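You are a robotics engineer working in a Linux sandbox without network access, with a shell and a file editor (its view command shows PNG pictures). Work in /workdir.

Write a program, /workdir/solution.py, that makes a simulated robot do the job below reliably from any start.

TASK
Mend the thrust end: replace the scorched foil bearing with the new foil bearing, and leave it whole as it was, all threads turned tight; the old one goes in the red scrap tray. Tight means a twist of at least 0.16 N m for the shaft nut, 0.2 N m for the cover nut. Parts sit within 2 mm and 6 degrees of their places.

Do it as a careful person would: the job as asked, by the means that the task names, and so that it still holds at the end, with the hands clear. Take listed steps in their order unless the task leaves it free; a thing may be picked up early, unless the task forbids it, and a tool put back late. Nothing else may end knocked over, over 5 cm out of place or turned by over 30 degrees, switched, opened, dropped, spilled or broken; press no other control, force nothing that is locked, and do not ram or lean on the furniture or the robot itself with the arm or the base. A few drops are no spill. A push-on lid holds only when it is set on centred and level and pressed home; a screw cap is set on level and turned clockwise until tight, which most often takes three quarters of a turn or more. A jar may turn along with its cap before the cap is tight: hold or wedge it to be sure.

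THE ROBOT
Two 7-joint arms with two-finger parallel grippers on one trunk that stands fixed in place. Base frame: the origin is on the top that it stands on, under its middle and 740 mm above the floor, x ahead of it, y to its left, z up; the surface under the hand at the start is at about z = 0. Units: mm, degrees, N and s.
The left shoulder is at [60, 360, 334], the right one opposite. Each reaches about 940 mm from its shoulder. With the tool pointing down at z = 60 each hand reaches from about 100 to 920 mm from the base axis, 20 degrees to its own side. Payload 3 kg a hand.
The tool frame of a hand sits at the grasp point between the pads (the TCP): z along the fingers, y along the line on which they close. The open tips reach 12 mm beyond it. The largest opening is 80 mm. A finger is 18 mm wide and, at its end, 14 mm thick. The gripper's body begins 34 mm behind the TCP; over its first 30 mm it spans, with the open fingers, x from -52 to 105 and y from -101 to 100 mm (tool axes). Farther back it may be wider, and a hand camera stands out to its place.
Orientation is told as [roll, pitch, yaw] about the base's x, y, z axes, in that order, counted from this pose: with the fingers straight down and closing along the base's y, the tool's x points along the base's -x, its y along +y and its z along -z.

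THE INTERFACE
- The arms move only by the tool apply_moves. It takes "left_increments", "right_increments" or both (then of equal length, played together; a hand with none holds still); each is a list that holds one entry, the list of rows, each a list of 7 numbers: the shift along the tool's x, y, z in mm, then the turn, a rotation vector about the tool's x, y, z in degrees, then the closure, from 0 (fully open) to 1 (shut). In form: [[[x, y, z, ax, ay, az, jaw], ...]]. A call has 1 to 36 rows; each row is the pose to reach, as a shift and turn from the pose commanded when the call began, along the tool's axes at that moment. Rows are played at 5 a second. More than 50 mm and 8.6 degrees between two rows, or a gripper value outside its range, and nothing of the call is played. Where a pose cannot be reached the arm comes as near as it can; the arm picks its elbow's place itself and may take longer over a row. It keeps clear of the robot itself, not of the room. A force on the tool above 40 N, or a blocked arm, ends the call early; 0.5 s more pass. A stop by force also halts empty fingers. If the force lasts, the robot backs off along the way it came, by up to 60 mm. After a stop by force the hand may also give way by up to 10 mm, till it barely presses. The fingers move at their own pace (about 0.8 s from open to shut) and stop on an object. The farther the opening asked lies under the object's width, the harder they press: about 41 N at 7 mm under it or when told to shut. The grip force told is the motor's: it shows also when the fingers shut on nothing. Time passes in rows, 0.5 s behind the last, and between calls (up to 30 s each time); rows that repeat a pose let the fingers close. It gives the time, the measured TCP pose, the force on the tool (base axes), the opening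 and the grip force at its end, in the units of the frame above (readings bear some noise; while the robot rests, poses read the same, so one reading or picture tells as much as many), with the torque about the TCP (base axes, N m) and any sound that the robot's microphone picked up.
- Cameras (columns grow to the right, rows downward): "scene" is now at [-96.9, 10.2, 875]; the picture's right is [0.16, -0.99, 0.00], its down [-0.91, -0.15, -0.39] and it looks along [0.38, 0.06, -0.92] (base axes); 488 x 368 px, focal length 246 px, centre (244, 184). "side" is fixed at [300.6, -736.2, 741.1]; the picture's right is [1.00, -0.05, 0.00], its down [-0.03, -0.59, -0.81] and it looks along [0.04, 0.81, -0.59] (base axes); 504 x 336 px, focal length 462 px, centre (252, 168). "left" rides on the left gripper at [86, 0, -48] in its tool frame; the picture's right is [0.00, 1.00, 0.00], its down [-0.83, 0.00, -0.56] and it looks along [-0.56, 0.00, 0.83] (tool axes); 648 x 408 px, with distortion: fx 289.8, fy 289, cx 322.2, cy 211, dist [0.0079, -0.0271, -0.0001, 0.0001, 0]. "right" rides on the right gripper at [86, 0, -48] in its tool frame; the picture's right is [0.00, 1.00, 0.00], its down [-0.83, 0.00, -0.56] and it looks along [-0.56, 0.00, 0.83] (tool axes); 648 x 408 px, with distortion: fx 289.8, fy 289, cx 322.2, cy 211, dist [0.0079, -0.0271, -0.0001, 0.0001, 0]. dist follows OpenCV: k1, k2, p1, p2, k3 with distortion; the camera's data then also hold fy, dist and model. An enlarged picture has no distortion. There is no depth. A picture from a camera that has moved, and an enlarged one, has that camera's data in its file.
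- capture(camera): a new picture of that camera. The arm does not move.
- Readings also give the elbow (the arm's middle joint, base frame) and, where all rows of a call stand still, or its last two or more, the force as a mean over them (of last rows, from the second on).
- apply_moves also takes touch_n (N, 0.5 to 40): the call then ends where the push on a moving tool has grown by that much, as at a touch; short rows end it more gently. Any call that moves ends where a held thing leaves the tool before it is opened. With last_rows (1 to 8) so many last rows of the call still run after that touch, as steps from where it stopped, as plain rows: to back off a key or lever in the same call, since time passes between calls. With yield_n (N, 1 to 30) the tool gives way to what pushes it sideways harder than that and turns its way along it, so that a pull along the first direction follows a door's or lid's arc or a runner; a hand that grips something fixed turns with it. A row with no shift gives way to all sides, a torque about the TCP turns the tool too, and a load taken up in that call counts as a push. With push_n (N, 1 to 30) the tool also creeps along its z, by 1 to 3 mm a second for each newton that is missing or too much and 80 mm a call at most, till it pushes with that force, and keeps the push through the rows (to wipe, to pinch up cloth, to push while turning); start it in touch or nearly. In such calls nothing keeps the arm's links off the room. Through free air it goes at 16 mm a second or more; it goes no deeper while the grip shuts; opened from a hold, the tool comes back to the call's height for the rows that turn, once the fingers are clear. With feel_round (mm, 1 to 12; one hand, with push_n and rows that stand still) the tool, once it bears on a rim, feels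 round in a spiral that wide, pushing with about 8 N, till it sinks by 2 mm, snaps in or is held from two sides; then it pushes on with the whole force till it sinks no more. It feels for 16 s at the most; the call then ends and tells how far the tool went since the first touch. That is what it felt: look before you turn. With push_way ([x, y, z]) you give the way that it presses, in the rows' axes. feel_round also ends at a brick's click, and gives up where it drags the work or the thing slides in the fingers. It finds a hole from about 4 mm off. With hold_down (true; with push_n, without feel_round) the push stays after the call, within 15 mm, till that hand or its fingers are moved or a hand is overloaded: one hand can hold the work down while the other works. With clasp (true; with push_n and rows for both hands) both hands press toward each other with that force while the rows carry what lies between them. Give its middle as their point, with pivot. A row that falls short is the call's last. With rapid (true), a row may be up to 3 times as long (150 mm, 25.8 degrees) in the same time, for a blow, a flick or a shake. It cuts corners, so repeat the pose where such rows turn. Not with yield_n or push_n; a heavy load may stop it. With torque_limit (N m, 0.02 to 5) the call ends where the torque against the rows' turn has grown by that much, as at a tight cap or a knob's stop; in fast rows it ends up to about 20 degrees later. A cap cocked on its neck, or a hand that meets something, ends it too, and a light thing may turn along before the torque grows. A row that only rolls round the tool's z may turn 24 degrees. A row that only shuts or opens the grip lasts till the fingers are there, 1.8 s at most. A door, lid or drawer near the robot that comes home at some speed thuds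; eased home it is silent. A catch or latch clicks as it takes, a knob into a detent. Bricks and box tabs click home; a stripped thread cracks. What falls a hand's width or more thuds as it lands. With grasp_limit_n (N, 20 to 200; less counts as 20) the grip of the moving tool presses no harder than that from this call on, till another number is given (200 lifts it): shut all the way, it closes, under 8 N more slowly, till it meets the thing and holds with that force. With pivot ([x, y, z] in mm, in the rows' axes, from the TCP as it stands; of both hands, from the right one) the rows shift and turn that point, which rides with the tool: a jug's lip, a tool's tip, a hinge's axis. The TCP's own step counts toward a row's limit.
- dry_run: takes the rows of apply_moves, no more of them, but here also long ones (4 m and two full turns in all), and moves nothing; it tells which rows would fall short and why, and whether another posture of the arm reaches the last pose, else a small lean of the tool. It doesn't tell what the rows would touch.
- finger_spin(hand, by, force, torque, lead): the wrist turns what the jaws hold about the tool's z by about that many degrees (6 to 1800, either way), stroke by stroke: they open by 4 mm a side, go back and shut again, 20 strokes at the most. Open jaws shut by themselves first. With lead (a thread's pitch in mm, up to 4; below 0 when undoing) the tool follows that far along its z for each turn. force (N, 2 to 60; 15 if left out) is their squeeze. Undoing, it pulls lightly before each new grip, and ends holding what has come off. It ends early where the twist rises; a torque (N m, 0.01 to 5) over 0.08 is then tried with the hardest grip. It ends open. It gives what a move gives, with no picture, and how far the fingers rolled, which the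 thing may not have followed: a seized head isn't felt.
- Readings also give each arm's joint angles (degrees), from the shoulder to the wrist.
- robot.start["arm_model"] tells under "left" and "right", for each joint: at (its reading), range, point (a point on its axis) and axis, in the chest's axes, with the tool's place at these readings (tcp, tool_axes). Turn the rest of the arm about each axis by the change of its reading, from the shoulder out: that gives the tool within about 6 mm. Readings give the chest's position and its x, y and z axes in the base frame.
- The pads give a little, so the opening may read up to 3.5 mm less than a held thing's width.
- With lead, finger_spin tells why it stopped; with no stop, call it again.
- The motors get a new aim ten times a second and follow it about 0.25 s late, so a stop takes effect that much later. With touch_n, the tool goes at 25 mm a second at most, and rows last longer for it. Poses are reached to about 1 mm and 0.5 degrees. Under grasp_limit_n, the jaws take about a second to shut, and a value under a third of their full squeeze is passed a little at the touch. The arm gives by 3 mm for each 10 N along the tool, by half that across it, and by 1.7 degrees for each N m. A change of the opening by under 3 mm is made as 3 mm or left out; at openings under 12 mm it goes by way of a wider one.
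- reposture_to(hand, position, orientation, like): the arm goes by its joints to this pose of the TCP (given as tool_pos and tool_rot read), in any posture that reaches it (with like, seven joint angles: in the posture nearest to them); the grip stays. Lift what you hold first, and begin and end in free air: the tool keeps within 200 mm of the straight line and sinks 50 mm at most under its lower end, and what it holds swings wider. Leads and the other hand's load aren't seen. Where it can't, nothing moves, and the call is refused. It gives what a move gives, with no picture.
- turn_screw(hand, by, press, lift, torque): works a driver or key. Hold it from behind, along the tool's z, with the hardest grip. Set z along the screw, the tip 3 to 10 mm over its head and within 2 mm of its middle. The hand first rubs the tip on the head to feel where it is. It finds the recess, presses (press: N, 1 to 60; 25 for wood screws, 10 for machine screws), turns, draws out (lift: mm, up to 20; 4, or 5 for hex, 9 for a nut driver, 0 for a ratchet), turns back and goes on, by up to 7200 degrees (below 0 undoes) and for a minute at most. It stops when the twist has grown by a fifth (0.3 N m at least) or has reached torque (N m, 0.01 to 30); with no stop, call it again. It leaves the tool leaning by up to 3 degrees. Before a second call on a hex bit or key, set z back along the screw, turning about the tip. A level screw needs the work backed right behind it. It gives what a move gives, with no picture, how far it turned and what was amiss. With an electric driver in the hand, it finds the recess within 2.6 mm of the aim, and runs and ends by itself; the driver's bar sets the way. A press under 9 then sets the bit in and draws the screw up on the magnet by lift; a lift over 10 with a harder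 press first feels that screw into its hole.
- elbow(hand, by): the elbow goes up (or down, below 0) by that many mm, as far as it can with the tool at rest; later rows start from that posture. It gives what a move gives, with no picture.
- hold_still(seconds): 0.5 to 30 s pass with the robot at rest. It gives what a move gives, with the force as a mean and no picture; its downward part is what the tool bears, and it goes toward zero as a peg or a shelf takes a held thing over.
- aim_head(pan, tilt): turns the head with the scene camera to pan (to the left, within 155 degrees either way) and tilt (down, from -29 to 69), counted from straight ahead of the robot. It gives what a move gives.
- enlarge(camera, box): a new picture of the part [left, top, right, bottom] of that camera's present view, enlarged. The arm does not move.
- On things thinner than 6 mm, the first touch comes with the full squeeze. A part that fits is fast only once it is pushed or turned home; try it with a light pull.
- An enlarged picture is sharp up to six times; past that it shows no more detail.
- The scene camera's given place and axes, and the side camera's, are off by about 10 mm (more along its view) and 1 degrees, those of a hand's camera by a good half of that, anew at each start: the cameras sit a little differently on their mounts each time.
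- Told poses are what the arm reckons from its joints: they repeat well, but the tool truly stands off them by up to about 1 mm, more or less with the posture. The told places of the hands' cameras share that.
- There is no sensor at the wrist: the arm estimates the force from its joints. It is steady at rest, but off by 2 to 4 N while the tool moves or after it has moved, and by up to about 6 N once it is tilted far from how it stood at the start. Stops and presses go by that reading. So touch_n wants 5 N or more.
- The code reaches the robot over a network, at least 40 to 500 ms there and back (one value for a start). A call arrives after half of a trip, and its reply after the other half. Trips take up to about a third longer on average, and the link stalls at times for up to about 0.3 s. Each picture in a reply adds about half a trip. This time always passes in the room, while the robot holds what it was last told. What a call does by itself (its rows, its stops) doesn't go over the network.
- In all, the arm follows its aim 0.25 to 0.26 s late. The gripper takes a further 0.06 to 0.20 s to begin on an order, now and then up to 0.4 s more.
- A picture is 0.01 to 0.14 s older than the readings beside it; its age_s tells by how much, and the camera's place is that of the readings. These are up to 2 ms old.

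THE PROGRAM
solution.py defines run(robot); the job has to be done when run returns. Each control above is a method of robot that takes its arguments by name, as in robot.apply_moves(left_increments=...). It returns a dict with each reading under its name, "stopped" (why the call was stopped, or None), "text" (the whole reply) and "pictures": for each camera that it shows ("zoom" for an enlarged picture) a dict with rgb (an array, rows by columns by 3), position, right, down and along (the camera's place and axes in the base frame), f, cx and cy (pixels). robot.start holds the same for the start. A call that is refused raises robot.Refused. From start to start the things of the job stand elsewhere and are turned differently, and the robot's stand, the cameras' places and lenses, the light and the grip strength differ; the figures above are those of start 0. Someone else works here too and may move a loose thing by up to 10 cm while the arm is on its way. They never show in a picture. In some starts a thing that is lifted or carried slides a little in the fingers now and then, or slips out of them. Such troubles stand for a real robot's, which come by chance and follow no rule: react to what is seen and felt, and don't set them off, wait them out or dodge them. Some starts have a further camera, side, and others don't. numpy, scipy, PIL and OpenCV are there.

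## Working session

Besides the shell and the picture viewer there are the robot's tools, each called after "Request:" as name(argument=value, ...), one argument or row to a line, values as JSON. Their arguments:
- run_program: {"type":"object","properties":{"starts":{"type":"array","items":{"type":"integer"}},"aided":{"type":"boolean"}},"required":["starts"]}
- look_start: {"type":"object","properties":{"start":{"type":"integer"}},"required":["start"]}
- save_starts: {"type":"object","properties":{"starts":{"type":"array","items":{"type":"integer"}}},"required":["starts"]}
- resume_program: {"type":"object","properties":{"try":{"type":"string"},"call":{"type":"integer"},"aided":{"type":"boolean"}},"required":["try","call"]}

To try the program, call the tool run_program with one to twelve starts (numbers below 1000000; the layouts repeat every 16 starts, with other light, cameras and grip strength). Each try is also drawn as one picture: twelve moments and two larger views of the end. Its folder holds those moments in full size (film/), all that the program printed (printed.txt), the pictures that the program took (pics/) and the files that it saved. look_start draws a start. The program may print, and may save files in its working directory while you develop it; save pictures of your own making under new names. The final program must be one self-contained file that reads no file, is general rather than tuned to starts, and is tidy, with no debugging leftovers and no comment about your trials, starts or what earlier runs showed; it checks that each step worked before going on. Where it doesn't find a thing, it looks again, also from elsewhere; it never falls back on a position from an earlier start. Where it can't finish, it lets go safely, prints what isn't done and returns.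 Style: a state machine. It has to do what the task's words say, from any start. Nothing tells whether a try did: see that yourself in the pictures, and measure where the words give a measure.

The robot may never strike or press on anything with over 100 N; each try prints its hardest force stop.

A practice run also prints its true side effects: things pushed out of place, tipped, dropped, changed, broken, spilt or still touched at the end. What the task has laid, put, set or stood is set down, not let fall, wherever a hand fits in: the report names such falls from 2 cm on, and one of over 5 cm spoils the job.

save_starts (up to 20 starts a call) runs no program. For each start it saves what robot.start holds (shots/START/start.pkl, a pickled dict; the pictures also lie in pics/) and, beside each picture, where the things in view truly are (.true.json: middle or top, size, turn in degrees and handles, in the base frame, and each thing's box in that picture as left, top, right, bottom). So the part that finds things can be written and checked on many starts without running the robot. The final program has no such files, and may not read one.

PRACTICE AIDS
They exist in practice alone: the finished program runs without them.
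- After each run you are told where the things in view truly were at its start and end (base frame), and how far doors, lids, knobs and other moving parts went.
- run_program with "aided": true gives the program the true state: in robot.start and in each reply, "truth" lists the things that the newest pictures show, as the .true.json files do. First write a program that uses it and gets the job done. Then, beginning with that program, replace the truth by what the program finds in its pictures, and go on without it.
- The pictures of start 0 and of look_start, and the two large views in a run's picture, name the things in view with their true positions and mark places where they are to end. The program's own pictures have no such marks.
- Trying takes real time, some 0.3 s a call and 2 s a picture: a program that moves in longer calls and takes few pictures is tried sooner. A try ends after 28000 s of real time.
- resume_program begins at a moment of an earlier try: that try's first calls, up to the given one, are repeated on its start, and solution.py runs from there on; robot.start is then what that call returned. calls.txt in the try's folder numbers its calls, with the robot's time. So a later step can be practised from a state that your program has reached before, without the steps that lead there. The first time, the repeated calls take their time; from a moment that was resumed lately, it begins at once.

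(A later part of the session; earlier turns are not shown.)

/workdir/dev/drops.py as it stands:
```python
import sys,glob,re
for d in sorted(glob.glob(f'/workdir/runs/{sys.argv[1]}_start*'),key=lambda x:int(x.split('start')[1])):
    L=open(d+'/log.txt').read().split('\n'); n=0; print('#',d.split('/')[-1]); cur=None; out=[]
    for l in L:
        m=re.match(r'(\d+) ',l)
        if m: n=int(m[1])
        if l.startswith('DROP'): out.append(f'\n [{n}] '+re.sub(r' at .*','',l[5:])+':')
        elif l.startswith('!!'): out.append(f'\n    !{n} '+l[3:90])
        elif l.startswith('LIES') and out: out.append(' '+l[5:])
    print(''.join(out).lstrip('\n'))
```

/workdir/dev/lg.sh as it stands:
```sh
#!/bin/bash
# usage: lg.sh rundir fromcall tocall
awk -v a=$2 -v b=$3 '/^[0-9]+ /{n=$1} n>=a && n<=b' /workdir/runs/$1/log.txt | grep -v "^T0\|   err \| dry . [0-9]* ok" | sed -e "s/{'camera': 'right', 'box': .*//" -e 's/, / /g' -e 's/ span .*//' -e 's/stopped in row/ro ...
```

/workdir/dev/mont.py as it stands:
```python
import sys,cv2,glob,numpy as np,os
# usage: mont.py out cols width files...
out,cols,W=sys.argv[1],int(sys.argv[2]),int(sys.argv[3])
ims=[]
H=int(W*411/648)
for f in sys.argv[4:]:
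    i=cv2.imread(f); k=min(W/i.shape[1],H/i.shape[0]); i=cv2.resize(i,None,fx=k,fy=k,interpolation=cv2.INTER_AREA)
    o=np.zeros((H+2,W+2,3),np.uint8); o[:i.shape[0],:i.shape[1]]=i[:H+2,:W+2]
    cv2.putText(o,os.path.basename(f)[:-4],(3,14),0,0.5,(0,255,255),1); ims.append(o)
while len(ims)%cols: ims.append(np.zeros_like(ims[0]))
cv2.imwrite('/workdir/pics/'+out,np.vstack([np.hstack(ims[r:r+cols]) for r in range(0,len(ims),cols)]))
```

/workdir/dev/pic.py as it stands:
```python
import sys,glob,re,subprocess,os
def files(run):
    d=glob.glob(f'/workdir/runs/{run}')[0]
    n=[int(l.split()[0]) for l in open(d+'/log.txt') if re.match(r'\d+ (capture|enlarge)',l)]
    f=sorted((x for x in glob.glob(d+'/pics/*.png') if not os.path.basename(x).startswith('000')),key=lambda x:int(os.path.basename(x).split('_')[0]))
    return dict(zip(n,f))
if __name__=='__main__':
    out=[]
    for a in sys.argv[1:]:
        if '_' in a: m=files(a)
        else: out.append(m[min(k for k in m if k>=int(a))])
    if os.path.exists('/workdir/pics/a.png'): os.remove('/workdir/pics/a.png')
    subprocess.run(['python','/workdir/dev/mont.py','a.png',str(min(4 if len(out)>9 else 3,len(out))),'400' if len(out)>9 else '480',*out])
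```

```bash
cd /workdir; dev/lg.sh 029_start84 360 384 230 | grep -v "truth\|fit "; echo; dev/lg.sh 029_start85 460 470 200| grep -v "fit "; dev/lg.sh 029_start85 515 537 200
```

```text
360 enlarge 
361 t=783.4 r n=2 p [150.5 50.3 59.9] [-0.2 0.1 129.8] F [0.1 -0.6 1.2] Tz -0.14 w 62.5 g 0.0 q [30 21 40 149 -43 20 -21]
362 t=786.7 r n=12 {'touch_n': 8} p [150.6 50.6 30.5] [-0.2 0.1 129.8] F [0.7 -0.8 0.4] Tz -0.15 w 62.5 g 0.0 q [36 26 32 146 -51 18 -15]
363 t=788.8 r n=2 p [150.7 50.4 30.5] [-0.2 0.1 129.8] F [0.9 -1.1 0.5] Tz -0.15 w 49.4 g 42.6 q [36 26 32 146 -51 18 -15]
364 t=790.4 r n=4 p [150.1 50.6 45.5] [-0.2 0.1 129.8] F [-0.3 0.1 -2.9] Tz -0.27 w 49.4 g 42.8 q [33 23 36 148 -47 19 -18]
366 dry r 9 right hand would fall short: row 6 7 8 9 (row 6: the arm would meet the other arm; short by 11.0 mm and 9.0 degrees; no clear posture reaches the last pose from here; it does with the tool turned b
368 t=794.8 r n=10 p [201.8 47.9 135.6] [-19.5 -27.1 134.9] F [1.1 -0.5 -2.7] Tz -0.12 w 49.4 g 42.5 q [22 13 29 160 -52 -22 -27]
DROP new bearing tilted at [201.64 47.65 135.65 129.95 32.82 4.1 ]
369 t=796.2 r n=3 p [201.8 47.9 135.5] [-19.5 -27.1 134.9] F [1.1 -0.5 -0.5] Tz -0.13 w 61.4 g 0.0 ['heard: thud'] q [22 13 29 160 -52 -22 -27]
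370 t=797.8 r n=3 p [202.5 47.6 194.9] [-19.6 -27.5 134.9] F [0.6 0.3 -1.2] Tz -0.23 w 61.4 g 0.0 q [14 5 34 149 -101 -23 24]
371 t=799.4 r n=2 p [202.4 47.6 194.8] [-19.6 -27.5 135.0] F [0.6 0.3 -1.2] Tz -0.24 w 0.0 g 31.9 q [14 5 34 149 -101 -23 24]
== RECOVER new bearing t 799.4 real 734
372 t=800.7 r n=0 {'seconds': 0.5} p [202.4 47.6 194.8] [-19.6 -27.5 135.0] F [0.5 0.3 -1.2] Tz -0.24 w 0.0 g 32.1 q [14 5 34 149 -101 -23 24]
373 t=802.6 r n=2 p [202.1 47.6 195.9] [-19.6 -27.5 135.0] F [0.7 0.3 -1.4] Tz -0.28 w 62.4 g 0.0 q [14 4 34 148 -102 -23 25]
375 t=804.1 r n=2 p [202.1 47.6 195.9] [-19.6 -27.5 135.0] F [0.7 0.3 -1.4] Tz -0.28 w 62.4 g 0.0 q [14 4 34 148 -102 -23 25]
== SEARCH new bearing t 804.1 real 737
 examine [203.46 39.43 207.33]
376 dry r 17 right hand would fall short: row 8 9 10 11 12 13 14 15 16 17 (row 8: joint 6 7 at its end (1 is at the shoulder); short by 1.0 mm and 9.0 degrees; another posture of the arm reaches the last
377 dry r 11 right hand would fall short: row 7 8 9 10 11 (row 7: joint 6 7 at its end (1 is at the shoulder); short by 3.0 mm and 6.0 degrees; another posture of the arm reaches the last pose)
378 dry r 11 right hand would fall short: row 4 5 6 7 8 9 10 11 (row 4: joint 5 6 at its end (1 is at the shoulder); short by 12.0 mm and 1.0 degrees; another posture of the arm reaches the last pose)
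379 dry r 18 right hand would fall short: row 6 7 8 9 10 11 12 13 14 15 16 17 18 (row 6: joint 6 7 at its end (1 is at the shoulder); short by 24.0 mm and 12.0 degrees; another posture of the arm reac
380 dry r 11 right hand would fall short: row 4 5 6 7 8 9 10 11 (row 4: joint 5 6 at its end (1 is at the shoulder); short by 12.0 mm and 3.0 degrees; another posture of the arm reaches the last pose)
381 dry r 14 right hand would fall short: row 5 6 7 8 9 10 11 12 13 14 (row 5: joint 5 6 at its end (1 is at the shoulder); short by 28.0 mm and 4.0 degrees; another posture of the arm reaches the last p
382 dry r 15 right hand would fall short: row 5 6 7 8 9 10 11 12 13 14 15 (row 5: joint 5 6 at its end (1 is at the shoulder); short by 21.0 mm and 2.0 degrees; another posture of the arm reaches the la
 EXAM bearing 0.00 false [203.46 39.43 207.33] 33
 examine [310.48 20.16 54. ]
383 t=809.9 r n=22 p [247.9 39.2 199.0] [2.9 -19.1 87.5] F [1.6 0.6 -0.4] Tz -0.13 w 62.4 g 0.0 ['right hand out of reach approached as far as the arm can: row 10 (row 10: joint 6 7 at its end (1 is at the shoulder); short by 5.0 
!! search (new bearing): out of reach
== RECOVER new bearing t 809.9 real 741
384 t=811.2 r n=0 {'seconds': 0.5} p [248.0 39.2 199.0] [2.8 -19.1 87.6] F [1.6 0.5 -0.3] Tz -0.12 w 62.4 g 0.0 q [72 11 -19 127 -148 -32 120]

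460 t=872.7 r n=2 p [320.3 179.7 44.9] [0.2 0.1 -135.0] F [1.3 -0.3 0.4] Tz 0.04 w 33.8 g 0.0 q [39 39 24 114 -29 33 -142]
461 t=875.9 r n=13 {'touch_n': 8} p [319.8 179.8 14.5] [0.2 0.1 -135.0] F [1.9 -0.6 -0.1] Tz 0.21 w 33.8 g 0.0 q [41 43 22 112 -31 31 -140]
462 t=877.2 r n=2 p [319.8 179.8 14.5] [0.2 0.1 -135.0] F [2.0 -0.8 0.0] Tz 0.21 w 24.7 g 45.8 q [41 43 22 112 -31 31 -140]
463 t=878.6 r n=4 p [320.5 179.7 29.1] [0.2 0.1 -135.0] F [-0.7 -0.1 -0.8] Tz 0.1 w 24.7 g 45.7 q [40 41 24 113 -30 32 -141]
466 t=883.2 r n=14 p [416.4 41.8 133.5] [0.2 29.8 -149.6] F [1.7 -0.1 -3.1] Tz 0.24 w 24.7 g 45.8 q [53 16 -12 135 -88 3 -81]
467 t=887.0 r n=16 p [420.3 39.8 65.0] [-1.6 28.9 -150.3] F [10.6 -6.9 5.8] Tz 0.66 w 24.7 g 45.9 q [46 28 -5 125 -118 2 -50]
DROP right cover nut lane at [416.04 42.03 63. 210. 15. -25.98]
468 t=889.1 r n=3 p [421.0 39.6 64.3] [-1.6 29.1 -150.4] F [11.3 -7.3 0.3] Tz 0.87 w 36.9 g 0.0 q [46 28 -4 124 -119 3 -50]
469 t=890.3 r n=3 p [415.1 42.6 122.3] [-0.2 29.9 -150.2] F [1.5 -0.2 -0.9] Tz 0.24 w 36.9 g 0.1 q [53 18 -12 133 -94 2 -74]
470 t=891.6 r n=2 p [415.1 42.7 122.4] [-0.1 29.9 -150.2] F [1.4 -0.4 -0.9] Tz 0.24 w 0.0 g 35.6 q [53 18 -12 133 -94 2 -74]
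== RECOVER right cover nut t 891.6 real 858
515 t=1008.2 r n=0 {'hand': 'right' 'position': [509.8 -360.0 420.0] 'orientation': [0 0 0] 'like': [0 -20 0 125 0 75 0]} p [510.1 -359.8 420.3] [0.0 0.3 0.0] F [1.1 -0.5 -0.8] Tz 0.03 w 34.2 g 0.1 q 
 GRASP right 0 [299.96 210.93 14.5 65. -0. 0. ] (14.5 25 34 0.0) 0.4s
517 t=1009.6 r n=2 p [510.2 -359.7 420.2] [-0.1 0.3 0.0] F [1.2 -0.6 -0.8] Tz 0.02 w 34.2 g 0.0 q [-1 -20 1 126 0 74 0]
518 t=1015.0 r n=24 p [300.2 211.0 104.9] [0.2 0.0 64.9] F [2.3 0.2 1.0] Tz 0.16 w 34.2 g 0.0 q [42 34 26 111 -22 40 16]
519 enlarge 
 truth cover nut [181.0 101.0 8.0] [0.0 15.0] yaw -93.0 tilt 0
 truth cover nut [301.0 211.0 8.0] [0.0 15.0] yaw 64.0 tilt 0
 fit COVER_NUT [299.99 210.81 -0. ] yaw -179.2 tilt 0.0 score 0.51 moved [ 0.03 -0.12 0. ] g1 0.1s
520 t=1016.6 r n=4 p [299.8 210.2 45.2] [-0.2 -0.1 65.0] F [1.3 -1.3 0.3] Tz 0.17 w 34.2 g 0.1 q [45 40 22 110 -25 35 19]
521 enlarge 
 truth cover nut [181.0 101.0 8.0] [0.0 15.0] yaw -93.0 tilt 0
 truth cover nut [301.0 211.0 8.0] [0.0 15.0] yaw 64.0 tilt 0
 fit COVER_NUT [300.04 211. -0. ] yaw -179.2 tilt 0.0 score 0.47 moved [0.05 0.19 0. ] g1 0.1s
522 t=1017.8 r n=2 p [299.4 211.6 44.9] [-0.1 -0.1 65.0] F [1.7 -1.9 0.9] Tz 0.1 w 34.2 g 0.0 q [46 40 22 110 -25 35 19]
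523 t=1021.0 r n=13 {'touch_n': 8} p [299.9 211.3 14.6] [-0.1 -0.1 65.0] F [2.7 -0.6 0.3] Tz 0.19 w 34.2 g 0.1 q [47 44 20 108 -27 32 20]
524 t=1022.3 r n=2 p [299.9 211.3 14.6] [-0.1 -0.1 65.0] F [2.7 -0.6 0.5] Tz 0.18 w 25.1 g 46.2 q [47 44 20 108 -27 32 20]
525 t=1023.7 r n=4 p [300.0 211.0 29.5] [-0.1 -0.1 65.0] F [1.7 0.2 -0.4] Tz 0.07 w 25.1 g 45.7 q [46 42 21 109 -26 33 19]
== SEAT right cover nut t 1023.7 real 972
527 t=1028.3 r n=19 p [310.1 -33.1 176.6] [0.0 0.1 127.6] F [1.7 -1.1 -0.8] Tz 0.17 w 25.1 g 46.2 q [17 -9 37 153 9 34 -82]
528 enlarge 
 truth cover nut [181.0 101.0 8.0] [0.0 15.0] yaw -93.0 tilt 0
 truth cover nut [310.0 -33.0 170.0] [162.0 177.0] yaw 127.0 tilt 0
 fit COVER_NUT [309.87 -33.31 162.34] yaw 127.6 tilt 0.1 score 0.63 moved [-0. 0.31 -0.34] g1 0.1s
529 t=1029.7 r n=3 p [309.6 -32.9 165.7] [0.0 0.1 127.6] F [1.2 -0.3 -0.9] Tz 0.21 w 25.1 g 46.4 q [17 -7 37 154 8 32 -80]
530 t=1033.1 r n=17 {'touch_n': 8} p [310.1 -32.8 149.0] [0.0 0.1 127.6] F [2.5 -1.6 1.4] Tz 0.2 w 25.1 g 45.5 ["row 14 TOUCH
531 t=1034.2 r n=2 p [310.0 -32.9 148.9] [0.0 0.1 127.6] F [2.0 -0.5 0.2] Tz 0.19 w 33.8 g 0.1 q [16 -3 37 154 4 29 -78]
532 enlarge 
 truth cover nut [181.0 101.0 8.0] [0.0 15.0] yaw -93.0 tilt 0
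 truth cover nut [310.0 -33.0 142.0] [134.0 149.0] yaw 127.0 tilt 0
 fit COVER_NUT [309.59 -33.14 133.98] yaw -89.9 tilt 0.0 score 0.61 moved [-0. 0.06 3.02] g1 0.1s
== TIGHTEN right cover nut t 1034.2 real 984
533 t=1035.4 r n=2 p [310.1 -32.8 149.0] [0.0 0.1 127.6] F [2.0 -0.4 0.1] Tz 0.19 w 33.8 g 0.1 q [16 -3 37 154 4 29 -78]
536 t=1037.4 r n=8 p [325.1 -31.9 152.2] [0.2 1.5 -152.3] F [6.1 -5.3 2.2] Tz 0.31 w 33.4 g 0.1 ['row 7 the force on the tool passed its limit at 63 N (the readings are from after the stop)
!! tighten (right cover nut): the force on the tool passed its limit at 63 N
== RECOVER right cover nut t 1037.4 real 986
537 t=1038.5 r n=0 {'seconds': 0.5} p [325.0 -31.9 152.5] [0.1 1.4 -152.0] F [5.2 -4.7 1.4] Tz 0.25 w 33.4 g 0.0 q [20 -2 31 153 1 28 -158]
```

```bash
cd /workdir; python3 dev/pic.py 029_start85 455 474 477 528 532 541; dev/lg.sh 029_start85 440 458 200; ls runs/029_start85 runs/029_start85/film
```

```text
440 t=840.5 r n=4 p [319.9 -179.7 109.9] [0.1 0.0 90.0] F [0.1 -0.6 0.1] Tz 0.1 w 41.8 g 0.1 q [30 -8 5 171 3 18 -57]
441 enlarge 
 truth thrust cover [321.0 -180.0 40.0] [0.0 80.0] yaw -90.0 tilt 0
 truth cover nut [181.0 101.0 8.0] [0.0 15.0] yaw -93.0 tilt 0
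 truth cover nut [320.0 180.0 8.0] [0.0 15.0] yaw 76.0 tilt 0
 fit COVER [ 319.73 -180.21 0. ] yaw 89.9 tilt 0.0 score 0.57 moved [-0.04 0.06 0. ] g1 0.1s
442 t=841.7 r n=2 p [319.7 -179.7 109.8] [0.1 -0.1 90.0] F [0.0 -0.6 0.1] Tz 0.11 w 41.8 g 0.1 q [30 -8 5 171 3 17 -57]
443 t=845.2 r n=15 {'touch_n': 8} p [320.0 -180.5 72.6] [0.1 0.0 90.0] F [1.8 -1.5 0.9] Tz 0.05 w 41.8 g 0.2 q [29 2 5 170 0 8 -55]
444 t=846.6 r n=2 p [319.9 -180.5 72.7] [0.1 -0.1 90.0] F [2.1 -1.5 1.2] Tz -0.02 w 25.8 g 46.3 q [29 1 5 170 0 8 -55]
445 t=848.0 r n=4 p [319.6 -180.6 88.4] [0.1 -0.1 90.0] F [0.8 -0.5 -2.7] Tz 0.07 w 25.8 g 46.7 q [29 -3 6 171 2 12 -57]
== SEAT cover t 848.0 real 817
447 t=852.4 r n=18 p [309.2 20.0 205.6] [0.1 0.0 90.0] F [0.9 0.2 0.0] Tz 0.15 w 25.8 g 46.2 q [38 -5 19 145 2 40 -35]
448 enlarge 
 truth thrust cover [309.0 20.0 173.0] [133.0 213.0] yaw -90.0 tilt 0
 truth cover nut [181.0 101.0 8.0] [0.0 15.0] yaw -93.0 tilt 0
 truth cover nut [320.0 180.0 8.0] [0.0 15.0] yaw 76.0 tilt 0
 fit COVER [308.44 20. 132.78] yaw 90.0 tilt 0.1 score 0.41 moved [0. 0.63 0.12] g9 0.4s
449 t=854.4 r n=4 p [309.6 19.6 175.0] [0.1 -0.1 90.0] F [0.6 -1.5 -1.2] Tz 0.12 w 25.8 g 46.4 q [38 0 19 146 0 35 -34]
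450 t=860.2 r n=28 {'touch_n': 8} p [310.1 19.8 143.1] [0.1 0.0 90.0] F [1.7 0.3 -2.2] Tz 0.21 w 25.8 g 46.3 ["row 26 TOUCH
451 t=861.4 r n=2 p [310.1 19.8 143.1] [0.1 0.0 90.0] F [1.7 0.3 0.6] Tz 0.22 w 42.2 g 0.0 q [37 4 19 146 -3 30 -32]
452 t=863.0 r n=5 p [309.6 19.7 167.6] [0.1 0.0 90.0] F [0.6 0.5 0.2] Tz 0.24 w 42.2 g 0.1 q [37 1 19 146 0 34 -33]
453 enlarge 
 truth thrust cover [310.0 20.0 110.0] [70.0 150.0] yaw -90.0 tilt 0
 truth cover nut [181.0 101.0 8.0] [0.0 15.0] yaw -93.0 tilt 0
 truth cover nut [320.0 180.0 8.0] [0.0 15.0] yaw 76.0 tilt 0
 fit COVER [309.72 19.9 70.35] yaw -89.9 tilt 0.0 score 0.48 moved [-0. -0.18 1.65] g1 0.1s
== FETCH right cover nut t 863.0 real 831
 GRASP right 0 [319.45 180.26 14.5 225. 0. -0. ] (14.5 25 34 0.0) 0.4s
455 t=864.9 r n=2 p [309.6 19.7 167.4] [0.1 0.0 90.0] F [0.4 0.6 0.2] Tz 0.23 w 33.8 g 0.1 q [37 1 19 146 0 34 -33]
456 t=869.9 r n=22 p [319.4 179.7 104.7] [0.2 0.1 -135.0] F [0.5 -0.4 0.0] Tz 0.12 w 33.8 g 0.1 q [36 31 28 116 -24 38 -145]
457 enlarge 
 truth cover nut [181.0 101.0 8.0] [0.0 15.0] yaw -93.0 tilt 0
 truth cover nut [320.0 180.0 8.0] [0.0 15.0] yaw 76.0 tilt 0
 fit COVER_NUT [319.2 180.16 0. ] yaw -129.7 tilt 0.0 score 0.47 moved [-0.25 -0.1 0. ] g1 0.1s
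458 t=871.5 r n=4 p [319.0 179.7 44.5] [0.2 0.0 -135.0] F [1.3 -0.6 0.8] Tz 0.06 w 33.8 g 0.0 q [39 39 24 114 -29 33 -142]
runs/029_start85:
calls.txt
film
film.png
log.txt
pics
printed.txt
room.pkl
solution.py

runs/029_start85/film:
00_0s.png
01_45s.png
02_94s.png
03_139s.png
04_204s.png
05_287s.png
06_455s.png
07_627s.png
08_819s.png
09_966s.png
10_1132s.png
11_1259s.png
```

View /workdir/pics/a.png

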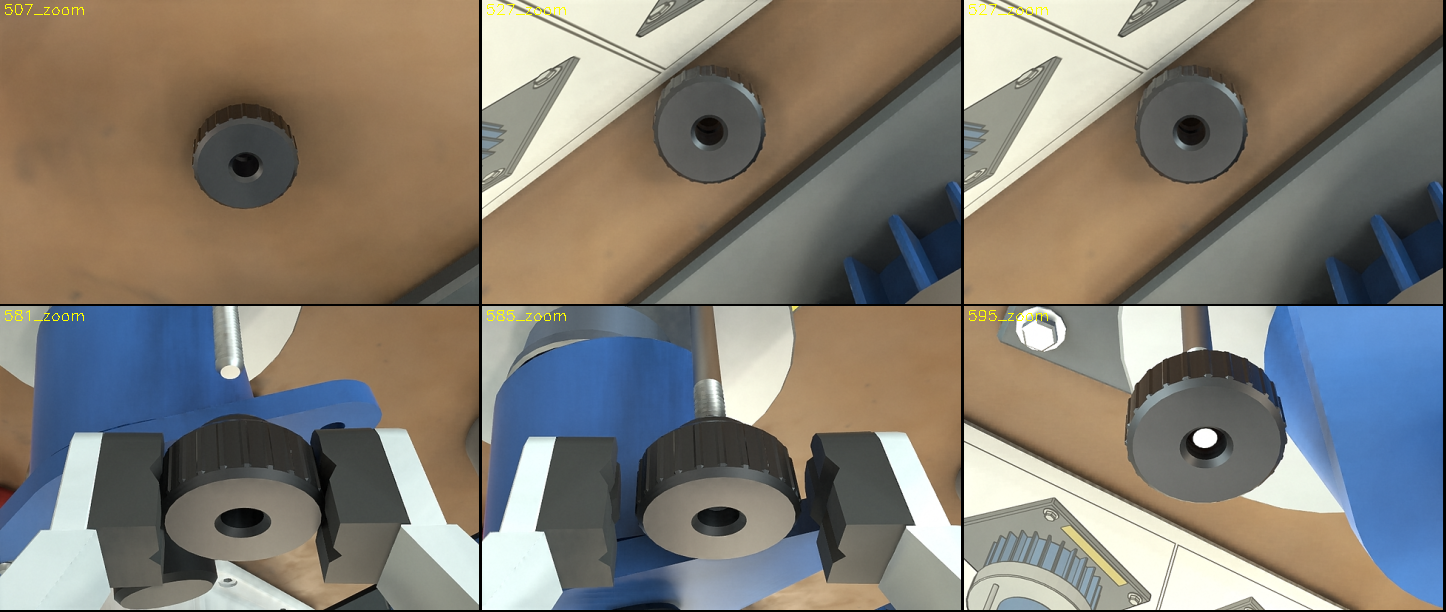

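```bash
cd /workdir; dev/lg.sh 029_start85 470 514 170 | grep -v "truth\|fit \|enlarge"; python3 dev/pic.py 029_start85 474 478 483 488 495 501
```

```text
470 t=891.6 r n=2 p [415.1 42.7 122.4] [-0.1 29.9 -150.2] F [1.4 -0.4 -0.9] Tz 0.24 w 0.0 g 35.6 q [53 18 -12 133 -94 2 -74]
== RECOVER right cover nut t 891.6 real 858
471 t=892.7 r n=0 {'seconds': 0.5} p [415.1 42.8 122.4] [-0.1 29.9 -150.2] F [1.3 -0.3 -1.0] Tz 0.24 w 0.0 g 35.5 q [53 18 -12 133 -94 2 -74]
472 t=894.1 r n=2 p [415.1 42.7 122.3] [-0.1 29.9 -150.2] F [1.3 -0.5 -1.0] Tz 0.25 w 33.8 g 0.1 q [53 18 -12 133 -94 2 -74]
474 t=895.2 r n=2 p [414.7 42.8 133.9] [-0.1 29.9 -150.2] F [1.1 -1.8 -0.2] Tz 0.23 w 33.8 g 0.1 q [53 16 -12 135 -88 3 -80]
== SEARCH right cover nut t 895.2 real 860
 examine [411.86 40.93 128.9 ]
476 t=899.6 r n=18 p [410.2 42.1 157.7] [0.0 0.5 138.8] F [1.8 -0.1 1.4] Tz 0.08 w 33.8 g 0.0 q [36 13 13 131 -6 37 -86]
479 t=904.0 r n=18 p [411.9 41.6 182.9] [0.4 -0.1 -121.4] F [1.7 -0.6 0.0] Tz 0.16 w 33.8 g 0.0 q [27 11 22 130 -7 40 -185]
 EXAM nut 0.43 true [419.71 38.78 7.5 ] 0
LIES right(420,39,8)t0
== FETCH right cover nut t 904.0 real 868
 GRASP right 0 None (14.5 25 34 0.0) 3.1s
481 t=916.5 r n=36 p [148.1 -889.4 464.6] [-0.3 -0.3 -11.9] F [0.7 -0.6 -0.2] Tz 0.18 w 33.8 g 0.2 q [-40 -6 -39 105 -4 80 -66]
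482 t=918.9 r n=9 p [-83.6 -879.6 500.6] [0.1 -0.1 -60.1] F [1.6 -0.6 0.9] Tz 0.16 w 33.8 g 0.3 q [-52 -6 -50 98 -4 86 -42]
484 t=925.3 l n=28 p [509.4 360.1 419.1] [0.0 0.2 0.3] F [0.3 2.1 0.8] Tz 0.03 w 80.2 g 0.0 q [3 -20 -2 127 -1 73 1]
485 t=926.2 r n=0 {'hand': 'left' 'position': [509.8 360.0 420.0] 'orientation': [0 0 0] 'like': [0 -20 0 125 0 75 0]} p [-83.4 -879.6 500.5] [0.1 -0.2 -60.1] F [2.2 0.1 
 GRASP left 0 None (14.5 25 34 0.0) 3.1s
486 t=935.5 l n=28 p [-80.1 881.9 500.3] [-0.2 0.1 59.7] F [1.3 1.1 -0.3] Tz 0.03 w 80.2 g 0.0 q [-43 -7 -58 98 -6 86 -41]
 GRASP right 12 None (14.5 25 34 0.0) 3.1s
 GRASP right 25 None (14.5 25 34 0.0) 3.0s
 GRASP right 40 [420.46 38.34 21.92 -30. 5. 8.66] (22 25 34 80) 3.1s
488 t=945.7 r n=2 p [-83.4 -879.6 500.5] [0.1 -0.2 -60.1] F [1.5 -0.7 0.3] Tz 0.08 w 33.8 g 0.0 q [-52 -6 -50 98 -4 86 -42]
489 t=953.7 r n=36 p [440.1 20.7 214.6] [-0.3 9.4 -30.6] F [1.4 -1.0 0.9] Tz 0.21 w 33.8 g 0.1 q [20 9 23 126 7 49 69]
490 t=955.1 r n=4 p [422.9 37.6 196.0] [0.1 9.8 -30.0] F [2.4 -0.1 0.4] Tz 0.14 w 33.8 g 0.1 q [22 11 24 127 7 46 70]
492 t=956.7 r n=4 p [420.2 37.2 135.9] [0.1 9.8 -30.0] F [1.4 -0.2 1.0] Tz 0.12 w 33.8 g 0.1 q [23 18 22 128 4 37 71]
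494 t=957.9 r n=2 p [420.9 38.0 136.2] [0.1 9.8 -30.0] F [0.6 -0.7 0.2] Tz 0.07 w 33.8 g 0.0 q [23 18 22 128 4 38 72]
495 t=965.6 r n=36 {'touch_n': 8} p [420.9 38.0 47.6] [0.1 9.6 -30.0] F [1.3 -1.0 1.7] Tz 0.25 w 33.8 g 0.0 q [27 30 18 127 0 27 73]
496 t=968.2 r n=10 {'touch_n': 8} p [420.5 37.2 22.2] [0.0 9.7 -30.1] F [0.4 -1.3 -0.5] Tz 0.18 w 33.8 g 0.0 q [26 34 18 126 -2 24 74]
497 t=969.4 r n=2 p [420.4 38.3 22.0] [0.1 9.7 -30.1] F [1.0 -0.5 -0.9] Tz 0.17 w 24.3 g 45.7 q [26 34 18 126 -2 24 74]
498 t=970.8 r n=4 p [420.4 38.1 36.7] [0.0 9.7 -30.1] F [1.5 -0.9 -1.0] Tz 0.08 w 24.3 g 45.9 q [26 32 19 126 -2 26 74]
== STOW right cover nut t 970.8 real 933
500 t=975.7 r n=20 p [301.5 210.6 66.2] [0.1 10.0 49.6] F [2.0 -0.6 0.2] Tz 0.04 w 24.3 g 46.1 q [39 43 30 102 -22 51 30]
501 capture {'camera': 'right'}
!! MOVED leaflet [520.0 -72.0 133.0] [533.0 -74.0 133.0]
502 t=977.0 r n=3 p [300.8 210.9 39.9] [0.1 10.0 50.1] F [1.6 -0.5 0.5] Tz 0.02 w 24.3 g 46.2 q [40 47 30 101 -25 50 31]
503 t=981.0 r n=22 {'touch_n': 8} p [300.8 211.3 21.9] [0.1 10.0 50.1] F [1.1 -1.5 1.6] Tz 0.13 w 24.3 g 45.7 ["row 17 TOUCH
504 t=982.2 r n=2 p [300.7 211.3 21.8] [0.1 10.0 50.1] F [1.2 -1.2 1.2] Tz 0.13 w 34.2 g 0.0 q [40 49 29 100 -26 48 31]
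505 t=983.8 r n=5 p [300.8 210.4 72.4] [0.1 9.9 50.1] F [0.5 -0.6 0.3] Tz 0.03 w 34.2 g 0.0 q [38 43 31 102 -23 52 30]
== SEARCH right cover nut t 983.8 real 944
 examine [300.04 210.39 7.41]
507 t=988.6 r n=20 p [300.5 210.5 125.3] [-0.1 0.2 157.1] F [2.5 -0.8 0.2] Tz 0.1 w 34.2 g 0.0 q [21 42 51 110 -43 50 -63]
510 t=993.0 r n=18 p [299.9 210.5 125.1] [0.1 0.2 -103.1] F [1.9 0.1 0.8] Tz 0.25 w 34.2 g 0.1 q [12 53 63 108 -57 58 -156]
 EXAM nut 0.52 true [299.96 210.93 7.5 ] 0
LIES right(300,211,7)t0
== FETCH right cover nut t 993.0 real 953
513 t=1002.3 r n=36 p [510.4 -358.4 421.6] [0.0 -0.1 0.3] F [1.0 0.1 0.3] Tz 0.06 w 34.2 g 0.1 q [-123 31 133 125 -22 78 19]
514 t=1003.3 r n=2 p [510.6 -358.3 421.5] [0.0 0.0 0.4] F [1.0 0.1 0.4] Tz 0.05 w 34.2 g 0.1 q [-123 31 133 125 -22 78 19]
```

View /workdir/runs/029_start85/film/09_966s.png

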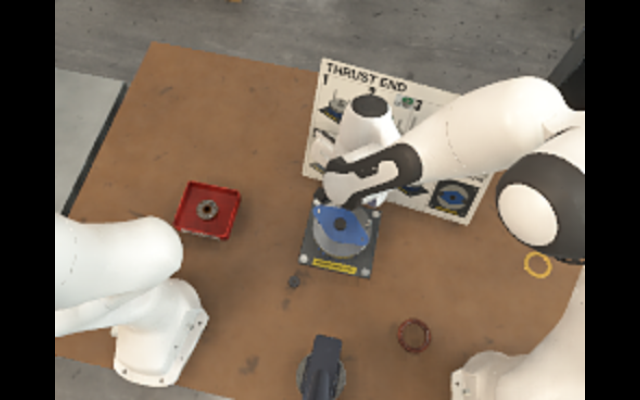

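```bash
cd /workdir; dev/lg.sh 029_start83 345 525 170 | grep -v "^[0-9]* t=\|capture\|enlarge\| dry " | head -90
```

```text
DROP runner plain at [ 455.62 -150.92 278.68 49.96 0.01 -0.01]
== RECOVER runner t 763.6 real 711
== SEARCH runner t 768.0 real 714
 examine [ 418.39 -115.01 265.9 ]
 truth thrust runner [444.0 -151.0 10.0] [0.0 20.0] yaw -163.0 tilt 0
 truth thrust runner [444.0 -151.0 10.0] [0.0 20.0] yaw -163.0 tilt 0
 fit RUNNER [416.68 -96.66 22.62] yaw -39.7 tilt 135.0 score 0.12 moved [-1.71 18.35 22.62] g20 0.9s
 fit RUNNER [416.85 -97.64 23.44] yaw -39.6 tilt 129.0 score 0.12 moved [ 0.18 -0.98 0.82] g1 0.2s
 EXAM runner 0.12 false [ 412.16 -102.1 15.55] 135
 examine [260.51 -29.73 84. ]
 fit RUNNER [261.6 -33.81 84.93] yaw -90.1 tilt 0.0 score 0.14 moved [ 1.09 -4.08 -15.47] g1 0.3s
 fit RUNNER [259.11 -29.31 74.1 ] yaw -90.3 tilt 7.8 score 0.19 moved [ -2.48 4.51 -10.83] g1 0.2s
 fit RUNNER [254.38 -21.55 106.62] yaw -9.2 tilt 135.0 score 0.16 moved [-6.13 8.18 22.62] g20 1.0s
 fit RUNNER [256.58 -20.67 105.78] yaw -9.4 tilt 132.1 score 0.15 moved [ 2.2 0.88 -0.83] g1 0.2s
 EXAM runner 0.16 false [253.24 -28.53 99.55] 135
 truth thrust runner [444.0 -151.0 10.0] [0.0 20.0] yaw -163.0 tilt 0
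 truth thrust runner [444.0 -151.0 10.0] [0.0 20.0] yaw -163.0 tilt 0
 truth thrust runner [444.0 -151.0 10.0] [0.0 20.0] yaw -163.0 tilt 0
 peaks (445,-150)=1.00 (458,-185)=0.22 (420,-178)=0.20
 examine [ 445. -150. 0.]
 truth thrust runner [444.0 -151.0 10.0] [0.0 20.0] yaw -163.0 tilt 0
 fit RUNNER [ 444.89 -151.09 0. ] yaw 1.8 tilt 0.0 score 0.30 moved [-0.11 -1.09 0. ] g20 1.0s
 fit RUNNER [ 444.91 -150.63 -1.91] yaw 1.8 tilt 0.5 score 0.30 moved [ 0.01 0.46 -1.91] g1 0.3s
 fit RUNNER [ 444.97 -150.36 -3.33] yaw 138.4 tilt 0.8 score 0.30 moved [ 0.08 -1. -11.84] g162 2.1s
 EXAM runner 0.30 true [ 444.89 -151.09 10. ] 0
!! search (runner): it is nowhere to be seen
== RECOVER runner t 866.8 real 788
== SEARCH runner t 874.7 real 791
 examine [ 418.39 -115.01 265.9 ]
 truth thrust runner [444.0 -151.0 10.0] [0.0 20.0] yaw -163.0 tilt 0
 truth thrust runner [444.0 -151.0 10.0] [0.0 20.0] yaw -163.0 tilt 0
 fit RUNNER [402.44 -83.9 22.62] yaw 58.1 tilt 135.0 score 0.14 moved [-15.95 31.11 22.62] g20 1.1s
 fit RUNNER [400.27 -78.76 12.5 ] yaw 57.9 tilt 130.2 score 0.16 moved [ -2.17 5.14 -10.12] g1 0.2s
 EXAM runner 0.14 false [408.44 -87.64 15.55] 135
 examine [260.51 -29.73 84. ]
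 fit RUNNER [261.62 -34.11 84.38] yaw -90.1 tilt 0.0 score 0.14 moved [ 1.12 -4.37 -16.02] g1 0.3s
 fit RUNNER [259.35 -30.31 74.5 ] yaw -89.9 tilt 7.3 score 0.19 moved [-2.27 3.79 -9.88] g1 0.3s
 fit RUNNER [256.61 -30.6 90. ] yaw 5.7 tilt 180.0 score 0.20 moved [-3.89 -0.86 20. ] g40 1.7s
 fit RUNNER [259.87 -29.17 85.37] yaw 5.2 tilt 169.1 score 0.29 moved [ 3.25 1.42 -4.63] g1 0.2s
 fit RUNNER [259.19 -29.72 79.48] yaw 43.8 tilt 150.4 score 0.25 moved [ 2.58 -0.86 0.97] g162 2.1s
 EXAM runner 0.00 false [ 418.39 -115.01 265.9 ] 0
 truth thrust runner [444.0 -151.0 10.0] [0.0 20.0] yaw -163.0 tilt 0
 truth thrust runner [444.0 -151.0 10.0] [0.0 20.0] yaw -163.0 tilt 0
 truth thrust runner [444.0 -151.0 10.0] [0.0 20.0] yaw -163.0 tilt 0
 peaks (448,-152)=1.00 (435,-118)=0.22 (420,-178)=0.21
 examine [ 447.5 -152.5 0. ]
 truth thrust runner [444.0 -151.0 10.0] [0.0 20.0] yaw -163.0 tilt 0
 fit RUNNER [ 445.61 -150.73 0. ] yaw -0.1 tilt 0.0 score 0.28 moved [-1.89 1.77 0. ] g20 1.2s
 fit RUNNER [ 445.62 -150.15 -2.09] yaw -0.1 tilt 0.9 score 0.28 moved [ 0.01 0.58 -2.09] g1 0.3s
 fit RUNNER [ 445.63 -150.24 -1.83] yaw 19.7 tilt 0.7 score 0.29 moved [ 0.02 -1.24 -10.34] g162 2.7s
 EXAM runner 0.28 true [ 445.61 -150.73 10. ] 0
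!! search (runner): it is nowhere to be seen
== RECOVER runner t 977.4 real 882
== SEARCH runner t 986.1 real 887
 examine [ 418.39 -115.01 265.9 ]
 truth thrust runner [444.0 -151.0 10.0] [0.0 20.0] yaw -163.0 tilt 0
 truth thrust runner [444.0 -151.0 10.0] [0.0 20.0] yaw -163.0 tilt 0
 fit RUNNER [ 445.3 -150.97 0. ] yaw -0.1 tilt 0.0 score 0.31 moved [ 26.91 -35.96 0. ] g20 1.3s
 fit RUNNER [ 445.31 -150.94 0.21] yaw -0.1 tilt 0.3 score 0.31 moved [0. 0.03 0.21] g1 0.3s
 fit RUNNER [ 445.29 -150.94 0.09] yaw -80.4 tilt 0.3 score 0.31 moved [-0.02 -1.7 -8.42] g162 2.5s
 EXAM runner 0.31 true [ 445.3 -150.97 10. ] 0
 examine [260.51 -29.73 84. ]
 fit RUNNER [259.86 -26.17 81.8 ] yaw -90.1 tilt 0.0 score 0.13 moved [ -0.64 3.57 -18.6 ] g1 0.3s
 fit RUNNER [259.38 -28.96 74.95] yaw -90.5 tilt 8.4 score 0.17 moved [-0.48 -2.79 -6.85] g1 0.3s
 truth thrust runner [444.0 -151.0 10.0] [0.0 20.0] yaw -163.0 tilt 0
 fit RUNNER [255.85 -29.58 90. ] yaw 2.7 tilt 180.0 score 0.22 moved [-4.66 0.15 20. ] g40 1.7s
 fit RUNNER [260.54 -29.29 83.61] yaw 1.9 tilt 168.6 score 0.30 moved [ 4.69 0.29 -6.39] g1 0.2s
 fit RUNNER [258.6 -28.59 79.8 ] yaw -0.8 tilt 170.5 score 0.27 moved [ 2.75 -0.74 1.29] g162 2.0s
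 EXAM runner 0.00 false [ 418.39 -115.01 265.9 ] 0
 truth thrust runner [444.0 -151.0 10.0] [0.0 20.0] yaw -163.0 tilt 0
 truth thrust runner [444.0 -151.0 10.0] [0.0 20.0] yaw -163.0 tilt 0
 truth thrust runner [444.0 -151.0 10.0] [0.0 20.0] yaw -163.0 tilt 0
 peaks (445,-150)=1.00 (458,-185)=0.23
 examine [ 445. -150. 0.]
 truth thrust runner [444.0 -151.0 10.0] [0.0 20.0] yaw -163.0 tilt 0
 fit RUNNER [ 445.38 -150.52 0. ] yaw -0.5 tilt 0.0 score 0.29 moved [ 0.38 -0.52 0. ] g20 1.2s
 fit RUNNER [ 445.4 -149.68 -3.04] yaw -0.5 tilt 1.4 score 0.29 moved [ 0.02 0.84 -3.04] g1 0.3s
 fit RUNNER [ 445.43 -150.01 -1.54] yaw 78.8 tilt 1.0 score 0.29 moved [ 0.05 -1.23 -10.05] g162 2.2s
 EXAM runner 0.29 true [ 445.38 -150.52 10. ] 0
LIES runne(445,-151,10)t0
== FETCH runner t 1091.5 real 973
 GRASP right 0 [ 445.97 -158.64 16.09 95. 29.89 2.61] (8 53 66 0.0) 2.1s
 fit RUNNER [ 431.93 -164.87 0. ] yaw -0.1 tilt 0.0 score 0.00 moved [-13.37 -13.9 0. ] g1 0.0s
!! fetch (runner): it is not where it was
== RECOVER runner t 1116.9 real 993
== SEARCH runner t 1121.7 real 995
 examine [ 445.3 -150.97 10. ]
```

```bash
cd /workdir; dev/lg.sh 029_start83 395 405 200 | grep -v "fit "; dev/lg.sh 029_start83 514 521 200; python3 dev/pic.py 029_start83 354 357 401 404 519 527
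```

```text
395 capture {'camera': 'right'}
397 t=849.3 r n=26 p [380.6 199.9 420.8] [0.3 -0.1 -45.0] F [0.8 -0.2 -2.4] Tz -0.15 w 80.0 g 0.1 q [68 16 -9 85 2 79 104]
398 t=850.5 r n=2 p [380.5 199.9 420.8] [0.3 -0.1 -45.0] F [0.9 -0.1 -2.4] Tz -0.16 w 80.0 g 0.1 q [68 16 -9 85 2 79 104]
399 capture {'camera': 'right'}
 peaks (445,-150)=1.00 (458,-185)=0.22 (420,-178)=0.20
 examine [ 445. -150. 0.]
401 t=861.5 r n=23 p [444.2 -149.6 299.6] [0.0 -0.3 96.8] F [0.4 0.1 -1.2] Tz -0.21 w 80.0 g 0.1 q [56 -19 -27 142 -10 55 -60]
402 enlarge 
 truth thrust runner [444.0 -151.0 10.0] [0.0 20.0] yaw -163.0 tilt 0
404 t=866.8 r n=18 p [444.6 -150.1 237.8] [-0.1 -0.3 -163.2] F [-0.3 0.8 -0.9] Tz -0.07 w 80.0 g 0.1 q [74 -15 -46 146 -15 46 -157]
405 enlarge 
 EXAM runner 0.30 true [ 444.89 -151.09 10. ] 0
!! search (runner): it is nowhere to be seen
== RECOVER runner t 866.8 real 788
515 t=1102.9 r n=30 p [509.0 -359.7 419.5] [0.1 -0.1 0.1] F [0.3 1.2 -2.4] Tz -0.14 w 80.0 g 0.2 q [100 51 -122 124 41 90 -35]
516 t=1107.8 r n=0 {'hand': 'right' 'position': [509.8 -360.1 420.0] 'orientation': [0 0 0] 'like': [0 -20 0 125 0 75 0]} p [509.8 -360.6 420.2] [-0.1 0.1 0.1] F [-0.9 0.1 -1.3] Tz -0.14 w 80.0 g 0.1 
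 GRASP right 0 [ 445.97 -158.64 16.09 95. 29.89 2.61] (8 53 66 0.0) 2.1s
518 t=1111.8 r n=2 p [509.8 -360.5 420.2] [-0.1 0.1 0.1] F [-1.0 0.1 -1.2] Tz -0.14 w 66.0 g 0.2 q [0 -20 0 126 0 73 0]
519 t=1116.9 r n=21 p [446.3 -158.9 346.4] [0.1 -30.0 95.0] F [2.5 -0.1 -1.5] Tz -0.05 w 66.0 g 0.0 q [28 -24 -9 144 31 55 -93]
520 enlarge 
 fit RUNNER [ 431.93 -164.87 0. ] yaw -0.1 tilt 0.0 score 0.00 moved [-13.37 -13.9 0. ] g1 0.0s
!! fetch (runner): it is not where it was
== RECOVER runner t 1116.9 real 993
521 t=1118.7 r n=0 {'seconds': 0.5} p [446.3 -158.9 346.3] [0.1 -30.0 95.0] F [2.5 -0.3 -1.4] Tz -0.06 w 66.0 g 0.0 q [28 -24 -9 144 31 55 -93]
```

View /workdir/pics/a.png

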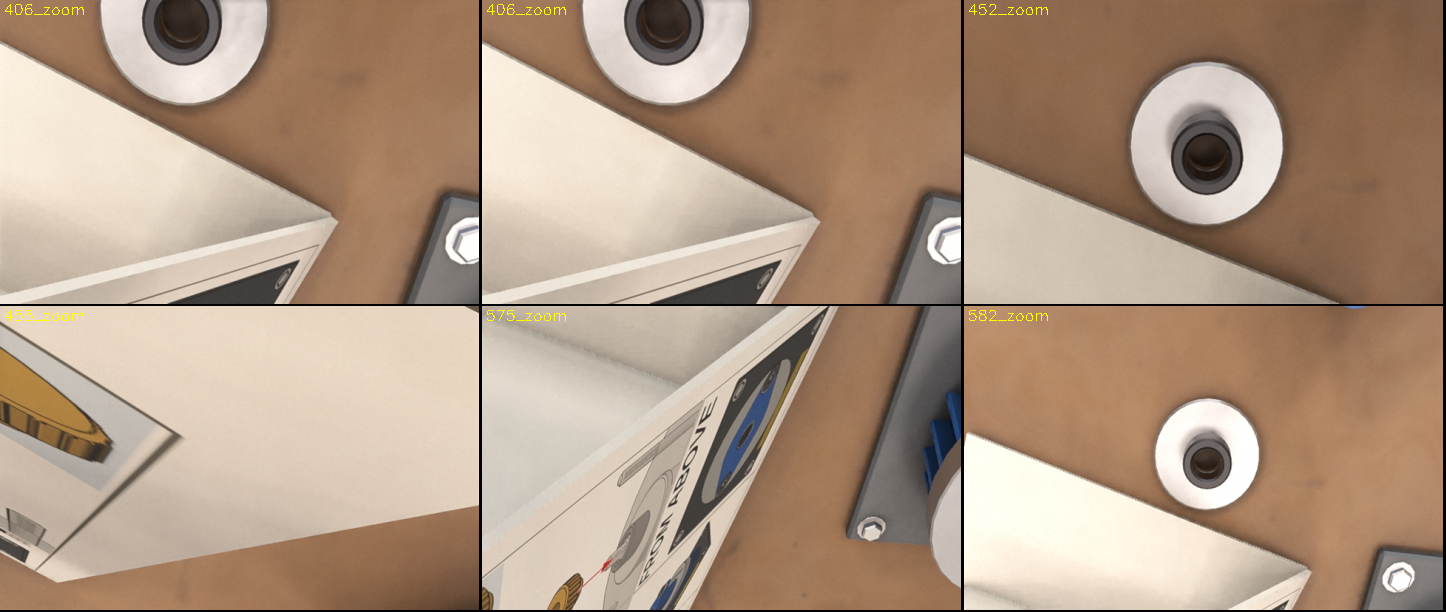

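```bash
cd /workdir; python3 dev/drops.py 029 | sed -n '/start87/,$p' | cut -c1-230 | awk '{k=$0; sub(/![0-9]+ /,"",k); if (k!=p) print; p=k}' | cut -c1-230 | head -70
```

```text
# 029_start87
 [141] cover tilted:
    !151 MOVED leaflet [494.0, -35.0, 133.0] [522.0, -39.0, 133.0] cover(229,-353,34)t89
    !378 fetch (new bearing): it is not where it was new(57,85,15)t0
    !443 fetch (new bearing): it is not where it was new(56,85,14)t1
 [493] runner plain: runne(409,-269,10)t0 runne(500,-450,10)t0
    !661 the shaft nut stands fast against a twist of 0.17 N m cover(537,-467,40)t0
 [696] cover plain:
    !705 MOVED leaflet [522.0, -39.0, 133.0] [569.0, -44.0, 133.0] cover(68,-81,34)t89
    !955 stow (cover): there is no free place for it
    !973 give_up (cover): there is no free place for it
    !973 Not done: the cover is in the hand; the right cover nut is lying loose; the left cover 
# 029_start89
 [85] right cover nut lane: right(487,-25,8)t0
 [239] runner tilted: runne(563,-256,10)t0
 [309] scorched bearing plain: scorc(335,134,19)t0 runne(510,-420,9)t0
    !452 the shaft nut stands fast against a twist of 0.31 N m right(220,171,8)t0
    !551 the right cover nut stands fast against a twist of 0.23 N m
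 [562] left cover nut plain:
    !625 search (left cover nut): it is nowhere to be seen
    !1032 Not done: the left cover nut is not found.
# 029_start90
 [78] right cover nut plain: right(307,174,7)t0
 [240] scorched bearing plain:
    !249 MOVED red scrap tray [300.0, 340.0, 18.0] [288.0, 339.0, 18.0]
    !298 search (scorched bearing): it is nowhere to be seen
    !534 search (scorched bearing): it is nowhere to be seen scorc(253,318,33)t134
    !604 fetch (new bearing): it is not where it was new(152,247,9)t2WRONG[156.0, 246.0, 15.0]t0
    !749 fetch (new bearing): the views from the hand do not agree new(153,246,10)t2WRONG[156.0, 246.0, 15.0]t0
    !852 fetch (new bearing): the views from the hand do not agree new(152,247,8)t1WRONG[156.0, 246.0, 15.0]t0
    !955 fetch (new bearing): the views from the hand do not agree new(152,247,8)t2WRONG[156.0, 246.0, 15.0]t0
    !1058 fetch (new bearing): the views from the hand do not agree new(151,247,8)t2WRONG[156.0, 246.0, 15.0]t0
    !1161 fetch (new bearing): the views from the hand do not agree new(153,247,8)t1WRONG[156.0, 246.0, 15.0]t0
    !1264 fetch (new bearing): the views from the hand do not agree
    !1264 Not done: the new bearing is lying loose; the runner is lying loose; the shaft nut is l
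# 029_start91
 [78] right cover nut plain: right(369,-14,8)t0
 [260] shaft nut tilted: shaft(536,-186,8)t180
 [342] scorched bearing plain:
    !358 MOVED red scrap tray [300.0, 440.0, 18.0] [285.0, 454.0, 18.0] scorc(253,441,16)t1
    !470 fetch (scorched bearing): the views from the hand do not agree scorc(255,439,19)t0 shaft(482,-202,13)t90 shaft(489,-198,8)t0
 [581] shaft nut plain: shaft(535,-143,8)t180 shaft(483,-196,13)t90 shaft(491,-200,7)t0
    !734 the shaft nut stands fast against a twist of 0.38 N m
    !800 the right cover nut stands fast against a twist of 0.29 N m
    !848 the left cover nut stands fast against a twist of 0.22 N m
    !851 The bearing is replaced and all threads are tight.
# 029_start92
 [78] right cover nut tilted: right(396,72,8)t0
 [183] cover plain:
    !192 MOVED leaflet [527.0, -144.0, 133.0] [537.0, -147.0, 133.0] cover(379,-92,37)t136
    !375 fetch (runner): it is not where it was runne(315,-331,10)t0 runne(480,-509,10)t0 runne(481,-510,10)t0 runne(481,-511,10)t0 runne(481,-510,10)t0 runne(480,-510,10)t0 runne(480,-511,10)t0 runne(481,-510,10)t0 runne(481,-510
    !972 stow (runner): the held thing left the tool runne(482,-511,10)t0 runne(480,-511,10)t0 runne(481,-511,10)t0 runne(481,-511,10)t0 runne(481,-510,10)t0 runne(480,-511,10)t0 runne(481,-511,10)t0 runne(481,-510,10)t0 runne(481
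    !1429 TIME CAP
    !1436 Not done: the runner is not found; the shaft nut is lying loose; the cover is lying loo
# 029_start94
 [222] runner plain: runne(474,-292,10)t0
 [291] scorched bearing plain:
    !300 MOVED red scrap tray [254.0, 215.0, 18.0] [254.0, 209.0, 18.0]
    !347 search (scorched bearing): it is nowhere to be seen scorc(253,246,18)t179
 [455] shaft nut lane: shaft(443,90,14)t130
    !485 fetch (shaft nut): the fingers met something on the way down shaft(445,90,14)t134
    !514 fetch (shaft nut): the fingers met something on the way down shaft(445,90,14)t136
    !630 fetch (shaft nut): the fingers met something on the way down shaft(445,90,14)t136 shaft(516,-375,8)t180 shaft(652,-423,13)t90 shaft(651,-420,7)t1
    !804 the shaft nut stands fast against a twist of 0.25 N m
 [815] cover plain: cover(310,20,110)t0P
    !897 the right cover nut stands fast against a twist of 0.19 N m
    !946 the left cover nut stands fast against a twist of 0.62 N m
    !949 The bearing is replaced and all threads are tight.
```

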